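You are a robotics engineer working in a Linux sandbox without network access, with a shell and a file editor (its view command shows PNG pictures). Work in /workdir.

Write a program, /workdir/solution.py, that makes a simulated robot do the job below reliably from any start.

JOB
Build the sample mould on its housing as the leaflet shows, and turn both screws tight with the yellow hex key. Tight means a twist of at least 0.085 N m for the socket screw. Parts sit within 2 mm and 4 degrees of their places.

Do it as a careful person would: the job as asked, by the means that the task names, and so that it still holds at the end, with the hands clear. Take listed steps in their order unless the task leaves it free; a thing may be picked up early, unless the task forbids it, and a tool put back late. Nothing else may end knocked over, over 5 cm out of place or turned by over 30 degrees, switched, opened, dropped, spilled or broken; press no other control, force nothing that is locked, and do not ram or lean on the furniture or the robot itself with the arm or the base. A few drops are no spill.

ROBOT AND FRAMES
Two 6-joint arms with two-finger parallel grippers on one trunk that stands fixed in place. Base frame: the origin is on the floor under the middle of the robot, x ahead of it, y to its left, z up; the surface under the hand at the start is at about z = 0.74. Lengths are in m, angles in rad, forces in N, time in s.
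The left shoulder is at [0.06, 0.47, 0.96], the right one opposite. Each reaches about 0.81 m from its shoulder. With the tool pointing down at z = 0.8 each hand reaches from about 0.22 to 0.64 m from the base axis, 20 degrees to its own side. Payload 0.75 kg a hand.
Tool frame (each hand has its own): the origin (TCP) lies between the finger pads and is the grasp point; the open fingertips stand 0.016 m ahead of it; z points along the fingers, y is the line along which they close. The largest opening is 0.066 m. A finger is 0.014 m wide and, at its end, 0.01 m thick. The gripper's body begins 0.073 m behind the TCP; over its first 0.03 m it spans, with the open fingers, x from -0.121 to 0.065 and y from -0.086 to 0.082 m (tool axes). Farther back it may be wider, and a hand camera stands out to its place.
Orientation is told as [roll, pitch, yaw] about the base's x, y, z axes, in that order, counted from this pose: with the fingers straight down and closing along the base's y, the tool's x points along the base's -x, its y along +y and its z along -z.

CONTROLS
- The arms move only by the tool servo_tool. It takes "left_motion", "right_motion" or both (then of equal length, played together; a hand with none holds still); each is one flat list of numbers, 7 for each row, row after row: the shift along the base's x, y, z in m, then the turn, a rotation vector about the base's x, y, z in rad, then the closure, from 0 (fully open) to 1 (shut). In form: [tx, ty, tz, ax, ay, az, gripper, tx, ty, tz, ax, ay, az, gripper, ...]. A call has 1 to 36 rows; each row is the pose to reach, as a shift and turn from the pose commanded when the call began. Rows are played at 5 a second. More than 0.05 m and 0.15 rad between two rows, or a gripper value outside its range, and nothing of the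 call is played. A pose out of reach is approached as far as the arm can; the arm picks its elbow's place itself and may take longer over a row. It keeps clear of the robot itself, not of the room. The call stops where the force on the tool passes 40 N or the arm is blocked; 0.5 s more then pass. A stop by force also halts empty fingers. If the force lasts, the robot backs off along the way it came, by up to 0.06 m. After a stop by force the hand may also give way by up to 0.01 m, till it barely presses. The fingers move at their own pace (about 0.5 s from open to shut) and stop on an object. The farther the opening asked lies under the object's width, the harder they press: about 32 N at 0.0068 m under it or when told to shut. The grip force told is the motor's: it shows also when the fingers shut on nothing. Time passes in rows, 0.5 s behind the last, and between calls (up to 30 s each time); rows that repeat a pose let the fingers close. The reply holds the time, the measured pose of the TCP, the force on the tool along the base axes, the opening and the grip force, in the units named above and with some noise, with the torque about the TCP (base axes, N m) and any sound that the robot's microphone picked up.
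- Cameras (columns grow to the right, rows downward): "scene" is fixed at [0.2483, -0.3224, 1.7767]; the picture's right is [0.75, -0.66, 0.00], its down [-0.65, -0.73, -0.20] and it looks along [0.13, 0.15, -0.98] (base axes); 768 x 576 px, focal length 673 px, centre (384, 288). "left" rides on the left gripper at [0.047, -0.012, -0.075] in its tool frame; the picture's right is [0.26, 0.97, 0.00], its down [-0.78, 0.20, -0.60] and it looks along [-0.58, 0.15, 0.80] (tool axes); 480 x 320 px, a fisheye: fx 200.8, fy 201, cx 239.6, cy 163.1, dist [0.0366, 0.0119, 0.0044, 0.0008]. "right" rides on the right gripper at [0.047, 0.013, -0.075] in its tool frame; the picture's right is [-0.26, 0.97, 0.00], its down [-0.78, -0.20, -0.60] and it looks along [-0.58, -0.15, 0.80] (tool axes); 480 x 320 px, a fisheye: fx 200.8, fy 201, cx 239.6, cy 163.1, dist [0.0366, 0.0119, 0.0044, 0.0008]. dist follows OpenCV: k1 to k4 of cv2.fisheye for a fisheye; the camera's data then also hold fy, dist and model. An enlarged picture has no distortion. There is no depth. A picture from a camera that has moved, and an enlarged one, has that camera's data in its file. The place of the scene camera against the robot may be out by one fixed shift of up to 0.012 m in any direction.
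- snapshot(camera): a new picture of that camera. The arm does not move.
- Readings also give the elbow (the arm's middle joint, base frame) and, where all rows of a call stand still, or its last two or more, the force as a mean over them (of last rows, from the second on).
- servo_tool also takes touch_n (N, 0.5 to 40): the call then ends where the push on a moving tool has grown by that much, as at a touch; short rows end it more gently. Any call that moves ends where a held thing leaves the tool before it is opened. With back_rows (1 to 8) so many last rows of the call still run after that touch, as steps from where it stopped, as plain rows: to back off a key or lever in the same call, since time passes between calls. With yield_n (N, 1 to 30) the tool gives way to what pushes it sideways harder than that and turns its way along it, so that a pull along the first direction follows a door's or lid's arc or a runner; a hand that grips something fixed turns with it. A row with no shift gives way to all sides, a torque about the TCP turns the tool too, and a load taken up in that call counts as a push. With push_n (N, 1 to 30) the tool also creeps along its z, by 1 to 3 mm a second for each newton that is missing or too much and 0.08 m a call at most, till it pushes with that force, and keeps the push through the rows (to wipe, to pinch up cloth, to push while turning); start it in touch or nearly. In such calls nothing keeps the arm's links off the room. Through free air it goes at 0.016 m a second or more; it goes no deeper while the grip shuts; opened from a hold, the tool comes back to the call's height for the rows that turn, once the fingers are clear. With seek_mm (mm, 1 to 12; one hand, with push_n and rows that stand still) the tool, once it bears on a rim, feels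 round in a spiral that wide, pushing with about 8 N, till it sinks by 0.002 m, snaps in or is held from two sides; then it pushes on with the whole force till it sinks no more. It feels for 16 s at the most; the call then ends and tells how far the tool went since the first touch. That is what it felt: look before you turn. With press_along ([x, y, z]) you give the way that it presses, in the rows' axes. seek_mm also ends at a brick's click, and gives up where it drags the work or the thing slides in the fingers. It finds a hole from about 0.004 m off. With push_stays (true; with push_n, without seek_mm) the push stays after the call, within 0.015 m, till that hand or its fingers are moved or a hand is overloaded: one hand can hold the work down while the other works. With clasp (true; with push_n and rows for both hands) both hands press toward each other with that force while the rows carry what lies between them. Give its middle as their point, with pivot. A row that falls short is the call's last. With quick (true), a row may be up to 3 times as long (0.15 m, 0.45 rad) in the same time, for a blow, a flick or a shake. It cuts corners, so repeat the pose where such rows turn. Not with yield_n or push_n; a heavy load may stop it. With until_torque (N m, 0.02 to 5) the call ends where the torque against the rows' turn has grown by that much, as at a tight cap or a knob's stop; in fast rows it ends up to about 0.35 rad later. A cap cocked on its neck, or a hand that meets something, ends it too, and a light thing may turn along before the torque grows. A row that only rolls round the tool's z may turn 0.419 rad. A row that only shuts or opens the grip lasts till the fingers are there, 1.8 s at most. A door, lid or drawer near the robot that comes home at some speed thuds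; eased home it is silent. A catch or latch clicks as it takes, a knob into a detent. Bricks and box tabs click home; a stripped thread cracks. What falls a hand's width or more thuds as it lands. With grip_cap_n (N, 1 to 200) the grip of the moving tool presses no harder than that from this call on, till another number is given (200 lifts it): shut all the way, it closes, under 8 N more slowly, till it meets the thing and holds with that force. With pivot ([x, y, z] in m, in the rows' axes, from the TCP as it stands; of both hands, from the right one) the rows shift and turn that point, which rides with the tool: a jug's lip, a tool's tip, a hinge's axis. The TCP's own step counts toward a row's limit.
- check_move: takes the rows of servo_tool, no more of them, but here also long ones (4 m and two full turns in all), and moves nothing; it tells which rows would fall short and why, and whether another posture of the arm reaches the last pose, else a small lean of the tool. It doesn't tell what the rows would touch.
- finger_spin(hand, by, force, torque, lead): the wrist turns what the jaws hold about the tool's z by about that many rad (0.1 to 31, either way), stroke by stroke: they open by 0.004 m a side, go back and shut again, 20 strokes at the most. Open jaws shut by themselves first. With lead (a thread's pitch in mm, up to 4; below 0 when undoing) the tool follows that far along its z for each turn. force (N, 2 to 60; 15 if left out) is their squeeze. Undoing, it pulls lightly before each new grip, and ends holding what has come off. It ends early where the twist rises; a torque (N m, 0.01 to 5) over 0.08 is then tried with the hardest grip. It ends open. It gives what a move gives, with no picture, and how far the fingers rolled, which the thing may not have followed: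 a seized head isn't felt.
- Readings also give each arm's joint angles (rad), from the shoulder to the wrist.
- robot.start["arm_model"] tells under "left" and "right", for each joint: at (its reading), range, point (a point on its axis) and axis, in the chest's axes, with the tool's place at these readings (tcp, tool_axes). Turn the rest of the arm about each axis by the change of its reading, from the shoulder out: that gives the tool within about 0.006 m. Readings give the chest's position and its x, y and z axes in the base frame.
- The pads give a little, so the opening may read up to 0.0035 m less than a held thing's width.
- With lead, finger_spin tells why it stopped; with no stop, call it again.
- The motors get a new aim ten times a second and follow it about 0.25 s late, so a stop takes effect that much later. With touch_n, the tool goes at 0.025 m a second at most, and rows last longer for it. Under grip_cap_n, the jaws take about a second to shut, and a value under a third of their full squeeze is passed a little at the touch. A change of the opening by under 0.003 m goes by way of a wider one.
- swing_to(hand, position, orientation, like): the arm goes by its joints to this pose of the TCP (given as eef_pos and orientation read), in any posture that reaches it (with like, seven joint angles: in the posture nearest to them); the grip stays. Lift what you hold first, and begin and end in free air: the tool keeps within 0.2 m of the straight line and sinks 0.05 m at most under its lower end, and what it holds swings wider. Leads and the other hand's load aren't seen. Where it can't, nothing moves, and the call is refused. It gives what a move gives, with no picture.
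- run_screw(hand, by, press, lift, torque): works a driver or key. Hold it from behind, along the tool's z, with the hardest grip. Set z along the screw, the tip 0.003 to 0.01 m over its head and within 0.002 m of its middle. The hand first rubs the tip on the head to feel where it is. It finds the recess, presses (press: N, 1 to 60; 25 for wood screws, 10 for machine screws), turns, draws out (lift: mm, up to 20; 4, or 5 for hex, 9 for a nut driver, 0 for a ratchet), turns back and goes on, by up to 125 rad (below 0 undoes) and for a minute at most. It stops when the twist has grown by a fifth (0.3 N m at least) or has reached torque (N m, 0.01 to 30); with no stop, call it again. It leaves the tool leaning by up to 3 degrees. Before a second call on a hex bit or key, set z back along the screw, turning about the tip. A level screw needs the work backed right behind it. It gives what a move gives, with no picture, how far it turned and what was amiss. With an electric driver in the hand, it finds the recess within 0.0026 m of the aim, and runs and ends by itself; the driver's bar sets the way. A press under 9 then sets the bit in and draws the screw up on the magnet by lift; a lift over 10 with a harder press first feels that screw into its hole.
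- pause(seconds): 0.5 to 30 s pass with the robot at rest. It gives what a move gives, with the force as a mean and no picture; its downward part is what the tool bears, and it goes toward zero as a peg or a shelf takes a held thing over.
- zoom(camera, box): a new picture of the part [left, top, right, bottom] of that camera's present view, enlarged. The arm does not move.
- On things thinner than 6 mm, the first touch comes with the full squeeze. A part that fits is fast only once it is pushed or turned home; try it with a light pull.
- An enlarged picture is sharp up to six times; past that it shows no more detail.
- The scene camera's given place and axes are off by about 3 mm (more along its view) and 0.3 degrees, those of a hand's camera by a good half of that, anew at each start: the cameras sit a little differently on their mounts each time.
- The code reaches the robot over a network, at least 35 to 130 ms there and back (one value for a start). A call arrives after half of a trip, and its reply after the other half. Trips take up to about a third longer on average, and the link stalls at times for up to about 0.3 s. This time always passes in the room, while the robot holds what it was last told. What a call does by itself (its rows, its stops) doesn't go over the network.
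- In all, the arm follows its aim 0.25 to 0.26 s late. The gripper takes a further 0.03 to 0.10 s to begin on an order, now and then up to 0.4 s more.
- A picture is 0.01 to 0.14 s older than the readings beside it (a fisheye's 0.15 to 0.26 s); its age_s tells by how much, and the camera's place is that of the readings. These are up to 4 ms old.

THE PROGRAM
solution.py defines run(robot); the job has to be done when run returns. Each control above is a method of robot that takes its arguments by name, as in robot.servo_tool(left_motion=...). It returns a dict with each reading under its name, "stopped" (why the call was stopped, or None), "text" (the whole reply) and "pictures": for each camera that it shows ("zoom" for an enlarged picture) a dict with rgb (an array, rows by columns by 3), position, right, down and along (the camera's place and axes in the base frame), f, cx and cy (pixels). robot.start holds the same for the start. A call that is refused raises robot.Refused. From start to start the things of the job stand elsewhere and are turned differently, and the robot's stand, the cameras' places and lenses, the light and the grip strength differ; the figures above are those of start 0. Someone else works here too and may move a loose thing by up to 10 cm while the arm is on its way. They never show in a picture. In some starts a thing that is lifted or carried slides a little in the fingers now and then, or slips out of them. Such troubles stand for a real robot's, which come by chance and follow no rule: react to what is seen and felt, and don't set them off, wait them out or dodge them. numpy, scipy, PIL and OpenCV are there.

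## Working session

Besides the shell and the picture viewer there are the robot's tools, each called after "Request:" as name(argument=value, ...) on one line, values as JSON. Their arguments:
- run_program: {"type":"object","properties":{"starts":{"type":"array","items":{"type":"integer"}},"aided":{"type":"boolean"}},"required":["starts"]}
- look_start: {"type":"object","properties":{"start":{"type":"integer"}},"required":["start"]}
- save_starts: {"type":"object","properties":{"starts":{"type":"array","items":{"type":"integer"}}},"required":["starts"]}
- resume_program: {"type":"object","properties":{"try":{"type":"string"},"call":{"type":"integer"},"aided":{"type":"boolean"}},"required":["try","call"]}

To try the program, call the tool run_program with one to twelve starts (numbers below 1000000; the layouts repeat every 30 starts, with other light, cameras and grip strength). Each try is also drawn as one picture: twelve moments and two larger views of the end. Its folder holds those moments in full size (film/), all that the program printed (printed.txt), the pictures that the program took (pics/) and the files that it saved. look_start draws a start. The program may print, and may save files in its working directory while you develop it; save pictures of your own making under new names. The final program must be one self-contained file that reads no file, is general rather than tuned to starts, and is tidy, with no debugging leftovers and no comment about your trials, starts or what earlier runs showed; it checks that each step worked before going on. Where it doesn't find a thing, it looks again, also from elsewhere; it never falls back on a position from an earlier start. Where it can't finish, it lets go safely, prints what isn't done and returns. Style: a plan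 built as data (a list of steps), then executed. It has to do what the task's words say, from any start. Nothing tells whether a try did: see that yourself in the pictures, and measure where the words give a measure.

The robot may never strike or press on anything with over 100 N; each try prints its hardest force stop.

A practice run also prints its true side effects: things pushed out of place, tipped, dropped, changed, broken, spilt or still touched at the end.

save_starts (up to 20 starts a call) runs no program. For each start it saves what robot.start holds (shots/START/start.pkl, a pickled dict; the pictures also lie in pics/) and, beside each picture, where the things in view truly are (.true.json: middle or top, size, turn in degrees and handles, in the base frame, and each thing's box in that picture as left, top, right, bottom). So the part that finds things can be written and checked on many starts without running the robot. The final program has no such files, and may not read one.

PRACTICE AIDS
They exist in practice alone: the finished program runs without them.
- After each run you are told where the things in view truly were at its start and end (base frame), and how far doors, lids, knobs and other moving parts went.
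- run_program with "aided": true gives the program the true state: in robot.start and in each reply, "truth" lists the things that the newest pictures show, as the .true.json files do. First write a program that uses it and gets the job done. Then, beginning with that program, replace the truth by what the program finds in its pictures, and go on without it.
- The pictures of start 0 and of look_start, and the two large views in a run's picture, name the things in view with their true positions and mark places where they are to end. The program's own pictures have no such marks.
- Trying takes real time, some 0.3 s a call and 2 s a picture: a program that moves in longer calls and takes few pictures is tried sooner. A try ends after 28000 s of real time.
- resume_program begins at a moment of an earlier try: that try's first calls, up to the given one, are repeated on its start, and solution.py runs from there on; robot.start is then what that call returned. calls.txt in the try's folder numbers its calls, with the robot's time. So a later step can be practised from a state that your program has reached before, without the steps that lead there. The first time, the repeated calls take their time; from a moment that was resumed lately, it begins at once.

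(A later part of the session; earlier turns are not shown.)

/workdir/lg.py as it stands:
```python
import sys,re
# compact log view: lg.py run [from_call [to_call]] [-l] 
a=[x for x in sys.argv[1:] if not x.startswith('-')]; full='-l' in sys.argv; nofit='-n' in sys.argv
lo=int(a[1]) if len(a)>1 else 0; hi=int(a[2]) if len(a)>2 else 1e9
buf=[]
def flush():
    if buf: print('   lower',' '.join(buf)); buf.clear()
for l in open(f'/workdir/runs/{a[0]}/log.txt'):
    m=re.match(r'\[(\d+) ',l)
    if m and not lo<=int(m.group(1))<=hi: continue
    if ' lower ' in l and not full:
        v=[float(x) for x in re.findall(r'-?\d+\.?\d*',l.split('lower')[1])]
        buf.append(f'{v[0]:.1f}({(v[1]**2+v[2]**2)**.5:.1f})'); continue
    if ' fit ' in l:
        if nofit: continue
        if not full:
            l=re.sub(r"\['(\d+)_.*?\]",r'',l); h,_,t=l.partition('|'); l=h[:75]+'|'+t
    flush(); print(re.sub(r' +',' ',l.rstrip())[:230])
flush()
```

Request:
run_program(starts=[55,56,57,84,53,44,97,48,49])

```text
start 55: the program ran to its end; ended at 1148 s after 709 calls; force stops 0; side effects: none; picture: runs/035_start55/film.png
truly, at the start (base frame, m): ejector plate middle [0.271, 0.092, 0.745], turned 165.0 degrees; retainer plate middle [0.466, 0.135, 0.745], turned 90.0 degrees; core plate middle [0.593, 0.161, 0.75], turned 48.0 degrees; core insert middle [0.325, -0.2, 0.748], turned 29.0 degrees; cavity plate middle [0.478, -0.547, 0.75], turned 154.0 degrees; sprue bush middle [0.567, -0.325, 0.753], turned 89.0 degrees; ejector pin middle [0.28, 0.005, 0.78], turned -90.0 degrees; return spring middle [0.324, 0.186, 0.754], turned 153.0 degrees; ejector pin middle [0.28, -0.032, 0.78], turned -90.0 degrees; return spring middle [0.579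, -0.157, 0.754], turned -32.0 degrees; socket screw middle [0.245, -0.319, 0.75], turned -51.0 degrees; socket screw middle [0.301, -0.566, 0.75], turned 42.0 degrees; t-handle hex key middle [0.37, -0.58, 0.796], turned -90.0 degrees; leaflet middle [0.723, -0.208, 0.873], turned -91.0 degrees
truly, at the end (base frame, m): ejector plate middle [0.45, -0.2, 0.761], turned 90.0 degrees; retainer plate middle [0.466, 0.135, 0.745], turned 90.0 degrees; core plate middle [0.593, 0.161, 0.75], turned 48.0 degrees; core insert middle [0.325, -0.2, 0.748], turned 29.0 degrees; cavity plate middle [0.478, -0.547, 0.75], turned 154.0 degrees; sprue bush middle [0.567, -0.325, 0.753], turned 89.0 degrees; ejector pin middle [0.451, -0.213, 0.796], turned 170.0 degrees; return spring middle [0.324, 0.186, 0.754], turned 153.0 degrees; ejector pin middle [0.281, -0.025, 0.78], turned -92.0 degrees; return spring middle [0.579, -0.157, 0.754], turned -32.0 degrees; socket screw middle [0.245, -0.319, 0.75], turned -51.0 degrees; socket screw middle [0.301, -0.566, 0.75], turned 42.0 degrees; t-handle hex key middle [0.37, -0.58, 0.796], turned -90.0 degrees
183 stand the first ejector pin the pin has slid in the fingers
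290 stand the second ejector pin the pin is not where it was
351 stand the second ejector pin the pin is not where it was
397 stand the second ejector pin the pin is not where it was
445 stand the second ejector pin the pin is not where it was
508 stand the second ejector pin the pin is not where it was
555 stand the second ejector pin the pin is not where it was
665 stand the second ejector pin no pin is to be seen
708 stand the second ejector pin the pin is not where it was
Not done: stand the second ejector pin; mount the retainer plate; mount the first return spring; mount the sec
calls 709 time 1148 cpu 425

start 56: the program ran to its end; ended at 1888 s after 1464 calls; force stops 0; side effects: none; picture: runs/035_start56/film.png
truly, at the start (base frame, m): ejector plate middle [0.448, -0.046, 0.745], turned 3.0 degrees; retainer plate middle [0.413, 0.181, 0.745], turned 129.0 degrees; core plate middle [0.632, 0.105, 0.75], turned -159.0 degrees; core insert middle [0.332, -0.291, 0.748], turned -178.0 degrees; cavity plate middle [0.61, -0.545, 0.75], turned 4.0 degrees; sprue bush middle [0.465, -0.402, 0.753], turned 91.0 degrees; ejector pin middle [0.33, 0.005, 0.78], turned -90.0 degrees; return spring middle [0.408, -0.225, 0.754], turned -109.0 degrees; ejector pin middle [0.33, -0.032, 0.78], turned -90.0 degrees; return spring middle [0.355, 0.089, 0.754], turned 34.0 degrees; socket screw middle [0.277, -0.272, 0.75], turned 42.0 degrees; t-handle hex key middle [0.42, -0.58, 0.796], turned -90.0 degrees
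truly, at the end (base frame, m): ejector plate middle [0.5, -0.2, 0.761], turned 90.0 degrees; retainer plate middle [0.5, -0.2, 0.771], turned -90.0 degrees; core plate middle [0.5, -0.2, 0.816], turned 90.0 degrees; core insert middle [0.5, -0.2, 0.826], turned 90.0 degrees; cavity plate middle [0.5, -0.2, 0.836], turned 90.0 degrees; sprue bush middle [0.499, -0.201, 0.848], turned 90.0 degrees; ejector pin middle [0.5, -0.187, 0.796], turned -90.0 degrees; return spring middle [0.5, -0.238, 0.79], turned 164.0 degrees; ejector pin middle [0.5, -0.213, 0.796], turned 105.0 degrees; return spring middle [0.5, -0.161, 0.79], turned 34.0 degrees; socket screw middle [0.5, -0.218, 0.85], turned 60.0 degrees; socket screw middle [0.5, -0.182, 0.85], turned -18.0 degrees; t-handle hex key middle [0.421, -0.58, 0.796], turned -89.0 degrees
1149 tighten the second screw the key has slid in the fingers
1264 tighten the second screw the key has slid in the fingers
The mould is built and both screws are tight.
calls 1464 time 1888 cpu 353

start 57: the program ran to its end; ended at 2309 s after 1795 calls; force stops 0; side effects: none; picture: runs/035_start57/film.png
truly, at the start (base frame, m): ejector plate middle [0.602, 0.037, 0.745], turned -175.0 degrees; retainer plate middle [0.383, 0.244, 0.745], turned -149.0 degrees; core plate middle [0.591, 0.208, 0.75], turned -176.0 degrees; core insert middle [0.638, -0.246, 0.748], turned -24.0 degrees; cavity plate middle [0.554, -0.399, 0.75], turned -50.0 degrees; sprue bush middle [0.414, -0.233, 0.753], turned -125.0 degrees; ejector pin middle [0.38, 0.055, 0.78], turned -90.0 degrees; return spring middle [0.514, -0.029, 0.754], turned 159.0 degrees; ejector pin middle [0.38, 0.018, 0.78], turned -90.0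 degrees; return spring middle [0.365, 0.235, 0.764], turned -50.0 degrees; socket screw middle [0.499, -0.287, 0.75], turned 63.0 degrees; socket screw middle [0.292, -0.292, 0.75], turned -87.0 degrees
truly, at the end (base frame, m): ejector plate middle [0.55, -0.15, 0.761], turned 90.0 degrees; retainer plate middle [0.55, -0.15, 0.771], turned 90.0 degrees; core plate middle [0.55, -0.15, 0.816], turned 90.0 degrees; cavity plate middle [0.55, -0.15, 0.836], turned 89.0 degrees; sprue bush middle [0.55, -0.15, 0.848], turned -91.0 degrees; ejector pin middle [0.551, -0.137, 0.796], turned -103.0 degrees; return spring middle [0.551, -0.188, 0.79], turned -137.0 degrees; ejector pin middle [0.551, -0.163, 0.796], turned -119.0 degrees; return spring middle [0.55, -0.111, 0.79], turned 57.0 degrees; socket screw middle [0.55, -0.168, 0.85], turned 150.0 degrees; socket screw middle [0.55, -0.132, 0.85], turned -25.0 degrees; t-handle hex key middle [0.471, -0.53, 0.796], turned -90.0 degrees
137 mount the ejector plate the ejector plate is not where it was
1268 tighten the first screw the key has slid in the fingers
The mould is built and both screws are tight.
calls 1795 time 2309 cpu 478

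start 84: the program ran to its end; ended at 1974 s after 1376 calls; force stops 0; side effects: none; picture: runs/035_start84/film.png
truly, at the start (base frame, m): ejector plate middle [0.261, 0.174, 0.745], turned -111.0 degrees; retainer plate middle [0.356, 0.01, 0.745], turned 8.0 degrees; core plate middle [0.507, 0.094, 0.75], turned 84.0 degrees; core insert middle [0.379, -0.345, 0.748], turned 67.0 degrees; cavity plate middle [0.548, -0.324, 0.75], turned -109.0 degrees; sprue bush middle [0.245, -0.233, 0.753], turned -86.0 degrees; ejector pin middle [0.28, 0.005, 0.78], turned -90.0 degrees; return spring middle [0.322, -0.103, 0.75], turned -90.0 degrees; ejector pin middle [0.28, -0.032, 0.78], turned -90.0 degrees; return spring middle [0.539, -0.113, 0.754], turned -26.0 degrees; socket screw middle [0.198, -0.451, 0.75], turned -113.0 degrees; socket screw middle [0.403, -0.6, 0.75], turned 77.0 degrees
truly, at the end (base frame, m): ejector plate middle [0.45, -0.2, 0.761], turned -90.0 degrees; retainer plate middle [0.45, -0.2, 0.771], turned 90.0 degrees; core plate middle [0.45, -0.2, 0.816], turned 90.0 degrees; core insert middle [0.45, -0.2, 0.826], turned -90.0 degrees; cavity plate middle [0.45, -0.2, 0.836], turned -90.0 degrees; sprue bush middle [0.45, -0.2, 0.848], turned 90.0 degrees; ejector pin middle [0.45, -0.187, 0.796], turned -109.0 degrees; return spring middle [0.45, -0.162, 0.79], turned 76.0 degrees; ejector pin middle [0.45, -0.213, 0.796], turned 45.0 degrees; socket screw middle [0.45, -0.182, 0.85], turned 114.0 degrees; socket screw middle [0.45, -0.218, 0.85], turned 118.0 degrees; t-handle hex key middle [0.371, -0.58, 0.796], turned -91.0 degrees
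1220 tighten the second screw the key has slid in the fingers
The mould is built and both screws are tight.
calls 1376 time 1974 cpu 383

start 53: the program ran to its end; ended at 2041 s after 1444 calls; force stops 0; side effects: none; picture: runs/035_start53/film.png
truly, at the start (base frame, m): ejector plate middle [0.37, -0.037, 0.745], turned -72.0 degrees; retainer plate middle [0.53, -0.095, 0.745], turned 136.0 degrees; core plate middle [0.575, 0.085, 0.75], turned 11.0 degrees; core insert middle [0.247, -0.359, 0.748], turned 129.0 degrees; cavity plate middle [0.631, -0.604, 0.75], turned -156.0 degrees; sprue bush middle [0.322, -0.307, 0.753], turned -12.0 degrees; ejector pin middle [0.28, -0.045, 0.78], turned -90.0 degrees; return spring middle [0.244, 0.061, 0.754], turned 12.0 degrees; ejector pin middle [0.28, -0.082, 0.78], turned -90.0 degrees; return spring middle [0.564, -0.01, 0.754], turned 136.0 degrees; socket screw middle [0.402, -0.641, 0.75], turned 70.0 degrees; socket screw middle [0.57, -0.502, 0.75], turned -152.0 degrees; t-handle hex key middle [0.37, -0.63, 0.796], turned -90.0 degrees; leaflet middle [0.738, -0.277, 0.873], turned -80.0 degrees
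truly, at the end (base frame, m): ejector plate middle [0.45, -0.25, 0.761], turned -90.0 degrees; retainer plate middle [0.45, -0.25, 0.771], turned 90.0 degrees; core plate middle [0.45, -0.25, 0.816], turned -90.0 degrees; core insert middle [0.45, -0.25, 0.826], turned 90.0 degrees; cavity plate middle [0.45, -0.25, 0.836], turned -90.0 degrees; sprue bush middle [0.45, -0.25, 0.848], turned 90.0 degrees; ejector pin middle [0.45, -0.237, 0.796], turned -150.0 degrees; return spring middle [0.451, -0.288, 0.79], turned 162.0 degrees; ejector pin middle [0.45, -0.263, 0.796], turned 45.0 degrees; return spring middle [0.45, -0.211, 0.79], turned -164.0 degrees; socket screw middle [0.45, -0.268, 0.85], turned 0.0 degrees; t-handle hex key middle [0.371, -0.63, 0.796], turned -90.0 degrees
848 set the sprue bush in the bush has left the right hand
849 set the sprue bush in the right hand was stopped: stopped (right hand): the held t
1170 tighten the first screw the key has slid in the fingers
The mould is built and both screws are tight.
calls 1444 time 2041 cpu 432

start 44: the program ran to its end; ended at 2694 s after 2169 calls; force stops 0; side effects: none; picture: runs/035_start44/film.png
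truly, at the start (base frame, m): ejector plate middle [0.412, 0.234, 0.745], turned -87.0 degrees; retainer plate middle [0.497, -0.033, 0.745], turned 37.0 degrees; core plate middle [0.595, 0.219, 0.75], turned 49.0 degrees; core insert middle [0.409, -0.243, 0.748], turned 1.0 degrees; cavity plate middle [0.594, -0.293, 0.75], turned 154.0 degrees; sprue bush middle [0.473, -0.127, 0.753], turned -66.0 degrees; ejector pin middle [0.43, 0.105, 0.78], turned -90.0 degrees; return spring middle [0.581, 0.041, 0.754], turned 13.0 degrees; ejector pin middle [0.43, 0.068, 0.78], turned -90.0 degrees; return spring middle [0.346, 0.207, 0.754], turned 100.0 degrees; socket screw middle [0.671, -0.49, 0.75], turned 74.0 degrees; socket screw middle [0.364, -0.507, 0.75], turned 144.0 degrees
truly, at the end (base frame, m): ejector plate middle [0.6, -0.1, 0.761], turned -90.0 degrees; retainer plate middle [0.6, -0.1, 0.771], turned 90.0 degrees; core plate middle [0.6, -0.1, 0.816], turned -90.0 degrees; core insert middle [0.6, -0.1, 0.826], turned 90.0 degrees; cavity plate middle [0.6, -0.1, 0.836], turned -90.0 degrees; sprue bush middle [0.6, -0.1, 0.848], turned -90.0 degrees; ejector pin middle [0.6, -0.087, 0.796], turned -123.0 degrees; ejector pin middle [0.6, -0.113, 0.796], turned -177.0 degrees; return spring middle [0.6, -0.138, 0.79], turned -153.0 degrees; socket screw middle [0.6, -0.082, 0.85], turned -54.0 degrees; socket screw middle [0.6, -0.118, 0.85], turned -132.0 degrees
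1403 tighten the first screw the key has slid in the fingers
1671 tighten the second screw the screw is out of reach
2009 tighten the second screw the screw is out of reach
The mould is built and both screws are tight.
calls 2169 time 2694 cpu 565

start 97: the program ran to its end; ended at 2020 s after 1361 calls; force stops 0; side effects: none; picture: runs/035_start97/film.png
truly, at the start (base frame, m): ejector plate middle [0.381, 0.148, 0.745], turned 171.0 degrees; retainer plate middle [0.538, 0.056, 0.745], turned 8.0 degrees; core plate middle [0.459, -0.06, 0.75], turned 175.0 degrees; core insert middle [0.526, -0.421, 0.748], turned -114.0 degrees; cavity plate middle [0.519, -0.548, 0.75], turned 149.0 degrees; sprue bush middle [0.272, -0.633, 0.753], turned -67.0 degrees; ejector pin middle [0.33, -0.045, 0.78], turned -90.0 degrees; return spring middle [0.435, -0.402, 0.754], turned 164.0 degrees; ejector pin middle [0.33, -0.082, 0.78], turned -90.0 degrees; return spring middle [0.289, -0.194, 0.754], turned 110.0 degrees; socket screw middle [0.379, -0.431, 0.75], turned 111.0 degrees; t-handle hex key middle [0.42, -0.63, 0.796], turned -90.0 degrees
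truly, at the end (base frame, m): ejector plate middle [0.5, -0.25, 0.761], turned -90.0 degrees; retainer plate middle [0.5, -0.25, 0.771], turned -90.0 degrees; core plate middle [0.5, -0.25, 0.816], turned -90.0 degrees; core insert middle [0.5, -0.25, 0.826], turned -90.0 degrees; cavity plate middle [0.5, -0.25, 0.836], turned -90.0 degrees; sprue bush middle [0.5, -0.25, 0.848], turned 89.0 degrees; ejector pin middle [0.5, -0.237, 0.796], turned 32.0 degrees; return spring middle [0.501, -0.288, 0.79], turned 75.0 degrees; ejector pin middle [0.501, -0.263, 0.796], turned 46.0 degrees; return spring middle [0.5, -0.211, 0.79], turned 36.0 degrees; socket screw middle [0.5, -0.232, 0.85], turned -154.0 degrees; socket screw middle [0.5, -0.268, 0.85], turned -142.0 degrees; t-handle hex key middle [0.421, -0.631, 0.796], turned -91.0 degrees
776 set the sprue bush in no grip leads the bush to its place
830 set the sprue bush in the bush is not where it was
The mould is built and both screws are tight.
calls 1361 time 2020 cpu 538

start 48: the program ran to its end; ended at 2075 s after 1546 calls; force stops 0; side effects: none; picture: runs/035_start48/film.png
truly, at the start (base frame, m): ejector plate middle [0.381, 0.258, 0.745], turned 128.0 degrees; retainer plate middle [0.462, 0.106, 0.745], turned 68.0 degrees; core plate middle [0.594, 0.224, 0.75], turned 29.0 degrees; core insert middle [0.497, 0.002, 0.748], turned -14.0 degrees; cavity plate middle [0.53, -0.363, 0.75], turned 96.0 degrees; sprue bush middle [0.352, -0.527, 0.754], turned -64.0 degrees; ejector pin middle [0.33, 0.055, 0.78], turned -90.0 degrees; return spring middle [0.346, 0.145, 0.754], turned 113.0 degrees; ejector pin middle [0.33, 0.018, 0.78], turned -90.0 degrees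; return spring middle [0.24, -0.335, 0.754], turned -42.0 degrees; socket screw middle [0.238, -0.193, 0.75], turned 98.0 degrees
truly, at the end (base frame, m): ejector plate middle [0.5, -0.15, 0.761], turned 90.0 degrees; retainer plate middle [0.5, -0.15, 0.771], turned 90.0 degrees; core plate middle [0.5, -0.15, 0.816], turned -90.0 degrees; core insert middle [0.5, -0.15, 0.826], turned -90.0 degrees; cavity plate middle [0.5, -0.15, 0.836], turned -90.0 degrees; sprue bush middle [0.5, -0.151, 0.848], turned -88.0 degrees; ejector pin middle [0.5, -0.137, 0.796], turned -74.0 degrees; return spring middle [0.5, -0.112, 0.79], turned 149.0 degrees; ejector pin middle [0.5, -0.163, 0.796], turned 150.0 degrees; return spring middle [0.5, -0.188, 0.79], turned -162.0 degrees; socket screw middle [0.5, -0.132, 0.85], turned 125.0 degrees; t-handle hex key middle [0.42, -0.53, 0.796], turned -90.0 degrees
295 mount the retainer plate the retainer plate is not where it was
525 mount the second return spring the spring has left the right hand
943 set the sprue bush in the right hand missed the bush
The mould is built and both screws are tight.
calls 1546 time 2075 cpu 451

start 49: the program ran to its end; ended at 1927 s after 1416 calls; force stops 0; side effects: none; picture: runs/035_start49/film.png
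truly, at the start (base frame, m): ejector plate middle [0.45, -0.041, 0.745], turned 36.0 degrees; retainer plate middle [0.323, 0.106, 0.745], turned 49.0 degrees; core plate middle [0.507, 0.101, 0.75], turned -130.0 degrees; core insert middle [0.394, -0.357, 0.748], turned 133.0 degrees; cavity plate middle [0.347, -0.261, 0.75], turned 174.0 degrees; sprue bush middle [0.592, -0.537, 0.753], turned 124.0 degrees; ejector pin middle [0.33, 0.005, 0.78], turned -90.0 degrees; return spring middle [0.296, -0.031, 0.754], turned 6.0 degrees; ejector pin middle [0.33, -0.032, 0.78], turned -90.0 degrees; return spring middle [0.412, 0.213, 0.754], turned 133.0 degrees; socket screw middle [0.373, -0.596, 0.75], turned -107.0 degrees; t-handle hex key middle [0.42, -0.58, 0.796], turned -90.0 degrees; leaflet middle [0.771, -0.145, 0.873], turned -80.0 degrees
truly, at the end (base frame, m): ejector plate middle [0.5, -0.2, 0.761], turned 90.0 degrees; retainer plate middle [0.5, -0.2, 0.771], turned 90.0 degrees; core plate middle [0.5, -0.2, 0.816], turned 90.0 degrees; core insert middle [0.5, -0.2, 0.826], turned 90.0 degrees; cavity plate middle [0.5, -0.2, 0.836], turned 90.0 degrees; sprue bush middle [0.5, -0.2, 0.848], turned -89.0 degrees; ejector pin middle [0.5, -0.187, 0.796], turned -90.0 degrees; return spring middle [0.5, -0.238, 0.79], turned -83.0 degrees; ejector pin middle [0.5, -0.213, 0.796], turned 45.0 degrees; return spring middle [0.5, -0.162, 0.79], turned -76.0 degrees; t-handle hex key middle [0.42, -0.58, 0.796], turned -90.0 degrees
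561 mount the core plate the core plate has left the right hand
665 set the core insert in the insert has left the right hand
707 set the core insert in the insert has left the right hand
708 set the core insert in the right hand was stopped: stopped (right hand): the held t
1267 tighten the second screw the key has slid in the fingers
The mould is built and both screws are tight.
calls 1416 time 1927 cpu 346
```

```bash
cd /workdir; python3 lg.py 035_start55 2>/dev/null | grep -v "lower\|CHECKPOINT" | sed -n 1,140p | cut -c1-260
```

```text
[0 0s] ##### survey the table cpu=1
[19 12s] seek leaflet False [0.98 0.98 0.98] (array([ 0.724, -0.215, 0.74 ]), -91, 0)
[19 12s] seek housing False [0.95 0.95 0.95] (array([ 0.452, -0.207, 0.74 ]), 90, 0)
[19 12s] seek pin rack False [1.04 1.04 0.66] (array([ 0.283, -0.058, 0.74 ]), -90, 0)
[19 12s] seek screw rack False [0.87 0.87 0.63] (array([ 0.268, -0.476, 0.74 ]), -90, 0)
[19 12s] seek key stand False [1.03 0.36 0.33] (array([ 0.373, -0.586, 0.74 ]), 90, 0)
[19 12s] seek cavity plate False [1.12 1.12 1.12] (array([ 0.48 , -0.553, 0.74 ]), 154, 0)
[19 12s] seek retainer plate False [1.22 1.22 1.22] (array([0.468, 0.127, 0.74 ]), 90, 0)
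[19 12s] seek ejector plate False [1.15 1.15 1.15] (array([0.274, 0.083, 0.74 ]), 165, 0)
[19 12s] seek core plate False [1.13 1.13 0.46] (array([0.595, 0.152, 0.74 ]), 48, 0)
[19 12s] seek key False [1.25 1.06 0.35] (array([ 0.372, -0.585, 0.744]), 90, 0)
[19 12s] seek insert False [1.04 1.04 1.02] (array([ 0.328, -0.207, 0.74 ]), 29, 0)
[19 12s] seek bush False [1.04 1.04 0.88] (array([ 0.568, -0.332, 0.74 ]), 88, 0)
[19 12s] seek spring False [1.21 1.21 1.17] (array([ 0.581, -0.164, 0.74 ]), 0, 0)
[19 12s] seek spring False [1.17 1.17 0.38] (array([0.327, 0.177, 0.74 ]), 0, 0)
[19 12s] seek pin False [0.95 0.87 0.72] (array([ 0.283, -0.003, 0.744]), 0, 0)
[19 12s] seek pin False [0.87 0.72 0.47] (array([ 0.25 , -0.328, 0.74 ]), 0, 0)
[19 12s] seek screw False [0.99 0.68 0.67] (array([ 0.304, -0.572, 0.74 ]), 0, 0)
[19 12s] seek screw False [0.68 0.67 0.64] (array([ 0.281, -0.116, 0.752]), 0, 0)
[19 12s] ##### get to know the left arm cpu=58
[22 50s] fit Q=0.92 cpu=0.1 ?:0.92/152 | cam[-1.8, -0.5, -0.8, 0.2, 0.1, 0.1]
[23 50s] fit Q=0.74 cpu=1.1 housing:0.66/285 pin rac:0.70/140 key sta:0.64| housing[1.5, -0.4, -0.0, -0.0, 0.0, -0.0] pin rac[-1.4, 0.4, 0.0, -0.0, 0.0, 0.0] screw r[-1.5, 0.4, -0.0, 0.0, 0.0, -0.0] key sta[1.5, -0.3, 0.0, -0.0, -
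[26 56s] fit Q=0.78 cpu=0.5 pin rac:0.79/131 screw r:0.60/81 retaine:0.89/| key sta[-0.2, -0.6, -0.0, -0.0, -0.0, 0.1] cavity [-0.6, -0.2, 0.0, 0.0, 0.0, 0.1] screw[0.6, -0.3, -0.0, 0.0, -0.0, 0.0] left[0.1, 1.2, 0.5, 0.2, 0.3, -0
[29 63s] fit Q=0.88 cpu=0.3 pin rac:0.67/22 retaine:0.85/100 ejector:0.89/| left[0.6, -0.4, 0.0, 0.0, -0.2, -0.1]
[29 63s] ##### get to know the right arm cpu=61
[33 75s] fit Q=0.94 cpu=0.2 ?:0.94/154 | cam[-0.2, 1.2, -0.2, 0.1, -0.2, -0.1]
[34 75s] fit Q=0.75 cpu=0.8 housing:0.80/432 pin rac:0.80/25 core pl:0.04/| housing[1.2, 1.0, -0.0, -0.0, 0.0, -0.0] pin rac[-1.3, -0.9, -0.0, -0.0, 0.0, -0.0] retaine[1.2, 0.8, 0.0, -0.0, 0.0, -0.0] core pl[0.3, 1.4, 0.0, -0.0, -
[37 81s] fit Q=0.84 cpu=0.9 housing:0.84/412 pin rac:0.85/98 retaine:0.85/| bush[0.5, -0.1, 0.0, -0.0, 0.0, -0.1] right[2.1, -0.0, -0.1, 0.2, -0.5, -0.2]
[40 89s] fit Q=0.79 cpu=0.3 housing:0.79/313 screw r:0.32/7 key sta:0.37/3| pin[-0.8, 0.3, 0.1, 0.2, 0.0, 0.0] right[-0.0, -1.0, 0.1, -0.2, 0.0, 0.0]
[40 89s] ##### find every part cpu=64
[40 89s] ##### mount the ejector plate cpu=64
[40 89s] chain ejector plate cpu=2.4 left G[4.0, 0.0, 19.0] [0.27, 0.09] dir[-0.17, 0.05, -0.98] op64 -> [0.36, -0.0] dir[-0.0, -0.17, -0.98] op64 ; right G[4.0, 0.0, 19.0] [0.36, -0.0] dir[0.0, 0.17, -0.98] op64 -> [0.45, -0.21] 
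[44 101s] fit Q=0.89 cpu=0.3 ejector:0.89/439 |
[44 101s] fit Q=0.89 cpu=0.2 ejector:0.89/439 | ejector[0.5, 0.1, -0.4, -0.0, 0.4, -0.1]
[44 101s] fit Q=0.90 cpu=0.2 ejector:0.90/351 |
[44 101s] reconsider ejector plate [(201, np.float64(0.89), 0), (201, np.float64(0.89), 0), (160, np.float64(0.9), 180)]
[44 101s] fit Q=0.89 cpu=0.2 ejector:0.89/439 |
[50 106s] fit Q=0.88 cpu=0.1 ejector:0.88/441 |
[58 113s] grip left 41.0 -> 49.6 [-0.1 0.3 -0. 0. 0. -0.12]
[63 116s] fit Q=0.87 cpu=0.2 ejector:0.87/443 |
[63 116s] fit Q=0.87 cpu=0.2 ejector:0.87/442 |
[63 116s] fit Q=0.87 cpu=0.2 ejector:0.87/443 |
[66 123s] fit Q=0.90 cpu=0.1 ejector:0.90/440 |
[66 123s] fit Q=0.90 cpu=0.3 ejector:0.90/438 |
[66 123s] fit Q=0.89 cpu=0.2 pin rac:0.82/97 ejector:0.90/431 pin:0.56/9 | left[0.8, -0.8, 0.8, 0.0, -0.0, -0.2]
[71 127s] fit Q=0.91 cpu=0.1 ejector:0.91/439 |
[71 127s] fit Q=0.91 cpu=0.3 ejector:0.91/439 |
[71 127s] fit Q=0.90 cpu=0.1 pin rac:0.77/53 ejector:0.91/439 | left[0.6, -0.0, 0.3, 0.0, -0.0, -0.0]
[75 132s] grip left 64.0 -> 64.4 [ 0.41 0.51 0.12 0.17 -0.17 -0.14]
[80 135s] fit Q=0.88 cpu=0.3 pin rac:0.55/39 ejector:0.91/437 | left[0.4, -0.3, -0.8, 0.0, 0.2, -0.1]
[80 135s] chain ejector plate cpu=0.9 right G[4.0, 0.0, 19.0] [0.36, 0.0] dir[0.0, 0.17, -0.98] op64 -> [0.45, -0.21] dir[0.0, -0.17, -0.98] op57
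[85 149s] fit Q=0.93 cpu=0.3 ejector:0.93/435 | right[0.5, 0.4, -0.9, -0.1, 0.3, -0.0]
[85 149s] fit Q=0.93 cpu=0.2 ejector:0.93/435 | ejector[0.6, -0.4, -1.0, -0.2, -0.6, -0.2]
[85 149s] fit Q=0.93 cpu=0.2 ejector:0.93/349 |
[85 149s] reconsider ejector plate [(216, np.float64(0.93), 0), (216, np.float64(0.93), 1), (168, np.float64(0.93), 179)]
[85 149s] fit Q=0.93 cpu=0.2 pin rac:0.84/43 ejector:0.93/435 | right[1.0, 0.2, -0.8, -0.1, 0.3, 0.1]
[91 154s] fit Q=0.92 cpu=0.2 pin rac:0.81/30 ejector:0.92/442 |
[95 159s] grip right 41.0 -> 49.6 [ 0.15 -0.6 1.42 -0.28 0.11 0.16]
[100 162s] fit Q=0.92 cpu=0.2 ejector:0.92/440 | ejector[0.1, -0.1, 0.7, -0.0, 0.1, -0.1]
[100 162s] fit Q=0.92 cpu=0.2 ejector:0.92/440 | ejector[0.1, -0.1, 0.7, -0.0, 0.1, -0.1]
[100 162s] fit Q=0.92 cpu=0.2 housing:0.37/4 pin rac:0.84/71 ejector:0.92/| ejector[0.1, -0.1, 0.7, -0.0, 0.1, -0.1]
[106 179s] fit Q=0.89 cpu=0.3 ejector:0.89/869 | ejector[0.3, 0.1, -5.2, 0.1, -3.4, 0.0] right[0.9, -0.6, 0.3, -0.2, -0.1, -0.0] left[0.9, -0.1, -0.4, -0.0, -0.1, 0.0]
[106 179s] fit Q=0.89 cpu=0.4 ejector:0.89/869 | ejector[0.3, 0.1, -5.3, 0.1, -3.5, 0.0] right[0.8, -0.6, 0.3, -0.1, -0.1, 0.0] left[0.9, -0.2, -0.4, -0.0, -0.1, 0.0]
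[106 179s] SLID ejector plate [-1.17 0.11 5.15 -0.1 -3.48 -0.08] 0.8865696148283406 0.890145675521679
[106 179s] fit Q=0.80 cpu=0.4 housing:0.70/708 ejector:0.89/873 | right[0.9, -0.5, 0.6, -0.3, -0.2, -0.2] left[0.0, -0.9, -0.2, -0.0, -0.0, -0.1]
[106 179s] room 0.0
[113 184s] fit Q=0.87 cpu=0.4 ejector:0.87/860 | right[0.6, -0.2, 0.4, -0.0, 0.0, -0.1]
[113 184s] fit Q=0.87 cpu=0.5 ejector:0.87/860 | right[0.6, -0.2, 0.5, 0.0, 0.0, -0.1]
[113 184s] fit Q=0.79 cpu=0.5 housing:0.69/715 ejector:0.87/859 |
[113 184s] room 0.0
[133 203s] grip right 57.0 -> 56.6 [-0.01 -0.09 0.01 -0.06 0.06 -0.01]
[142 208s] fit Q=0.75 cpu=0.7 housing:0.73/1344 ejector:0.79/543 | ejector[0.1, -0.1, 0.2, 0.6, 0.1, -0.0] left[1.3, -0.2, 0.4, -0.1, -0.1, 0.1]
[142 208s] seated ejector plate [ 0.1 -0.14 0.16 0.63 0.14 -0.02]
[142 208s] ##### stand the first ejector pin cpu=82
[142 208s] chain pin cpu=1.2 right G[-1.0, 0.0, 31.0] [0.28, -0.0] dir[0.17, 0.04, -0.99] op20 -> [0.45, -0.22] dir[0.0, -0.17, -0.98] op13
[142 208s] chain pin cpu=1.4 right G[5.0, 0.0, 31.0] [0.25, -0.33] dir[-0.16, -0.08, -0.98] op20 -> [0.45, -0.22] dir[0.0, -0.17, -0.98] op13
[148 226s] fit Q=0.87 cpu=0.3 pin rac:0.86/243 pin:0.86/128 | right[0.4, 0.4, -0.6, -0.1, -0.2, 0.1]
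[155 231s] fit Q=0.84 cpu=0.4 pin rac:0.85/248 pin:0.81/130 |
[167 242s] grip right 0.0 -> 5.3 [ 4.13 -4.4 -0.59 -0.42 0.06 -0.49]
[173 246s] fit Q=0.85 cpu=0.1 pin:0.85/161 | pin[2.7, 0.6, 0.3, -0.2, 0.2, -0.0]
[173 246s] fit Q=0.85 cpu=0.1 pin:0.85/159 | pin[3.0, 0.7, -0.3, -0.2, 0.6, 0.1]
[173 246s] fit Q=0.85 cpu=0.2 pin rac:0.84/299 pin:0.85/165 | pin[2.8, 0.7, 0.2, -0.1, -0.2, -0.0]
[183 263s] fit Q=0.78 cpu=0.3 pin:0.78/269 | pin[-0.4, -0.1, -0.4, -0.1, 0.6, 0.0]
[183 263s] fit Q=0.78 cpu=0.2 pin:0.78/268 | pin[-0.3, -0.1, -0.5, -0.1, 0.7, 0.0]
[183 263s] fit Q=0.73 cpu=0.6 housing:0.69/774 ejector:0.74/458 pin:0.78/2| pin[-0.3, -0.1, -0.6, -0.2, 0.8, 0.0] left[1.8, -1.0, -0.2, -0.2, -0.2, -0.0]
[183 263s] room 0.0
[183 263s] PRINT Trouble stand the first ejector pin the pin has slid in the fingers
[191 283s] fit Q=0.85 cpu=0.1 pin:0.85/160 |
[191 283s] fit Q=0.85 cpu=0.2 pin:0.85/159 |
[191 283s] fit Q=0.79 cpu=0.1 insert:0.72/167 pin:0.84/152 | right[-0.8, 0.8, -0.4, -0.3, -0.0, 0.1]
[196 286s] fit Q=0.83 cpu=0.1 pin:0.83/160 |
[196 286s] fit Q=0.83 cpu=0.2 pin:0.83/159 |
[196 286s] fit Q=0.79 cpu=0.1 insert:0.74/192 pin:0.82/166 |
[200 291s] grip right 20.0 -> 20.1 [-0.02 -0.2 0.49 -0.16 -0. 0.04]
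[206 295s] fit Q=0.82 cpu=0.2 insert:0.78/177 pin:0.83/192 | right[0.4, 0.7, 0.1, 0.4, -0.2, -0.2]
[226 312s] chain pin cpu=1.3 right G[5.0, 0.0, 31.0] [0.27, -0.25] dir[-0.17, -0.0, -0.98] op20 -> [0.45, -0.22] dir[0.0, -0.17, -0.98] op13
[226 312s] chain pin cpu=1.3 right G[5.0, -0.0, 31.0] [0.25, -0.33] dir[-0.16, -0.08, -0.98] op20 -> [0.45, -0.22] dir[0.0, -0.17, -0.98] op13
[231 326s] fit Q=0.85 cpu=0.2 pin:0.85/193 | pin[-0.9, -0.4, -0.0, -0.0, -0.0, -0.0] right[0.6, -0.1, -0.3, 0.1, 0.0, 0.0]
[238 331s] fit Q=0.80 cpu=0.2 pin:0.86/221 pin:0.35/34 | pin[0.7, 0.3, 0.0, 0.0, 0.0, 0.0] right[0.5, 0.5, 0.8, -0.2, 0.0, 0.1]
[242 335s] grip right 0.0 -> 4.8 [0.53 0.1 0.11 0.12 0. 0.1 ]
[248 339s] fit Q=0.83 cpu=0.1 pin:0.83/104 | pin[-0.7, -0.1, 0.4, 0.0, 0.3, 0.0]
[248 339s] fit Q=0.84 cpu=0.1 pin:0.84/104 | pin[-0.7, -0.1, 0.5, 0.0, 0.3, 0.0]
[248 339s] fit Q=0.63 cpu=0.2 pin:0.83/97 pin:0.39/94 | pin[-0.7, -0.1, 0.3, 0.0, 0.2, 0.0]
[258 356s] fit Q=0.67 cpu=0.3 pin:0.67/231 |
[258 356s] fit Q=0.67 cpu=0.2 pin:0.67/230 |
[258 356s] fit Q=0.67 cpu=0.5 housing:0.65/932 ejector:0.70/412 pin:0.66/2| pin[0.1, -0.0, 0.7, -0.0, -0.2, -0.0] right[0.0, -0.1, 0.9, 0.2, 0.1, -0.1] left[1.4, -0.5, -0.1, -0.1, -0.1, 0.0]
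[258 356s] room 0.0
[264 361s] fit Q=0.67 cpu=0.2 pin:0.67/226 |
[264 361s] fit Q=0.67 cpu=0.2 pin:0.67/225 | pin[-0.1, -0.0, -0.7, -0.1, -0.3, 0.0]
[264 361s] fit Q=0.68 cpu=0.5 housing:0.67/918 ejector:0.71/406 pin:0.66/2|
[264 361s] room 0.0
[278 373s] grip right 13.0 -> 13.2 [-0.1 0.02 0.42 0. 0.12 -0.02]
[283 376s] fit Q=0.70 cpu=0.8 housing:0.64/944 ejector:0.71/504 pin:0.85/2| pin[0.3, -0.7, 0.3, -0.2, 0.2, 0.0] left[0.4, -0.0, -1.0, -0.0, -0.0, -0.0]
[283 376s] seated pin [ 0.27 -0.66 0.27 -0.21 0.22 0. ]
[283 376s] ##### stand the second ejector pin cpu=106
[283 376s] chain pin cpu=5.5 right G[1.0, 0.0, 63.0] [0.25, -0.33] dir[-0.01, -0.17, -0.99] op20 -> [0.45, -0.19] dir[-0.0, 0.17, -0.98] op13
[290 394s] fit Q=0.40 cpu=0.2 screw r:0.70/13 pin:0.37/197 | pin[-3.4, 1.2, -0.1, 0.2, 0.0, -0.0] right[2.0, 0.1, 1.0, -0.1, 0.4, 0.2]
[290 394s] PRINT Trouble stand the second ejector pin the pin is not where it was
[309 406s] seek pin False [0.63 0.5 0.47] (array([ 0.248, -0.328, 0.74 ]), 0, 0)
[326 406s] seek pin False [0.64 0.5 0.45] (array([ 0.248, -0.328, 0.74 ]), 0, 0)
[330 430s] fit Q=0.62 cpu=0.2 housing:0.60/51 screw r:0.43/4 | right[0.6, 0.0, 0.2, 0.3, 0.1, -0.2]
[330 430s] seek pin False [0.52 0.5 0.37] (array([ 0.192, -0.32 , 0.745]), -177, 92)
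[333 438s] fit Q=0.85 cpu=0.5 housing:0.84/280 ejector:0.86/130 core pl:0.| right[0.9, 0.0, -0.3, -0.0, 0.0, 0.0]
[333 438s] seek pin False [0.48 0.2 0.2 ] (array([ 0.41 , -0.325, 0.745]), -176, 88)
[336 445s] fit Q=0.71 cpu=0.2 bush:0.71/24 |
[336 445s] seek pin False [0.39 0.29 0.29] (array([ 0.586, -0.36 , 0.745]), -109, 99)
[339 450s] fit Q=0.84 cpu=0.3 housing:0.80/137 bush:0.83/136 spring:0.76/2|
[339 450s] seek pin False [0.4 0.2 0.2] (array([ 0.494, -0.302, 0.74 ]), 0, 0)
[342 458s] fit Q=0.88 cpu=0.4 housing:0.81/133 screw r:0.92/133 ejector:0.| right[1.3, -0.4, 0.1, -0.3, 0.0, -0.1]
[342 458s] seek pin False [0.52 0.5 0.48] (array([ 0.183, -0.608, 0.74 ]), 0, 0)
[345 466s] fit Q=0.86 cpu=0.3 housing:0.73/69 pin rac:0.90/175 insert:0.75|
[345 466s] seek pin False [0.76 0.74 0.68] (array([0.232, 0.045, 0.745]), 30, 89)
[345 466s] chain pin cpu=7.4 right G[16.0, 0.0, 27.0] [0.23, 0.05] dir[-0.26, 0.46, -0.85] op20 -> [0.37, -0.43] dir[0.14, -0.51, -0.85] op20 ; right G[14.0, -0.0, 28.0] [0.37, -0.43] dir[0.17, -0.64, -0.75] op20 -> [0.45, -0.19] 
[351 482s] fit Q=0.35 cpu=0.2 pin rac:0.76/114 pin:0.07/178 | pin[-0.5, 0.1, -0.3, 0.6, 2.3, -0.1] right[-1.3, 0.1, -0.1, 0.1, -0.1, 0.0]
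[351 482s] PRINT Trouble stand the second ejector pin the pin is not where it was
[372 492s] seek pin False [0.63 0.52 0.5 ] (array([ 0.248, -0.328, 0.74 ]), 0, 0)
[389 492s] seek pin False [0.63 0.53 0.5 ] (array([ 0.248, -0.328, 0.74 ]), 0, 0)
[392 513s] fit Q=0.74 cpu=0.4 housing:0.70/181 pin rac:0.83/211 screw r:0.| left[-0.3, -1.1, -0.4, 0.1, 0.1, 0.2]
[392 513s] seek pin False [0.92 0.9 0.89] (array([ 0.338, -0.113, 0.745]), -142, 90)
[392 513s] chain pin cpu=10.7 right G[-14.0, 0.0, 24.0] [0.34, -0.11] dir[0.02, -0.02, -1.0] op20 -> [0.5, -0.48] dir[0.01, -0.03, -1.0] op20 ; right G[14.0, 0.0, 28.0] [0.5, -0.48] dir[0.17, -0.64, -0.75] op20 -> [0.45, -0.19] di
```

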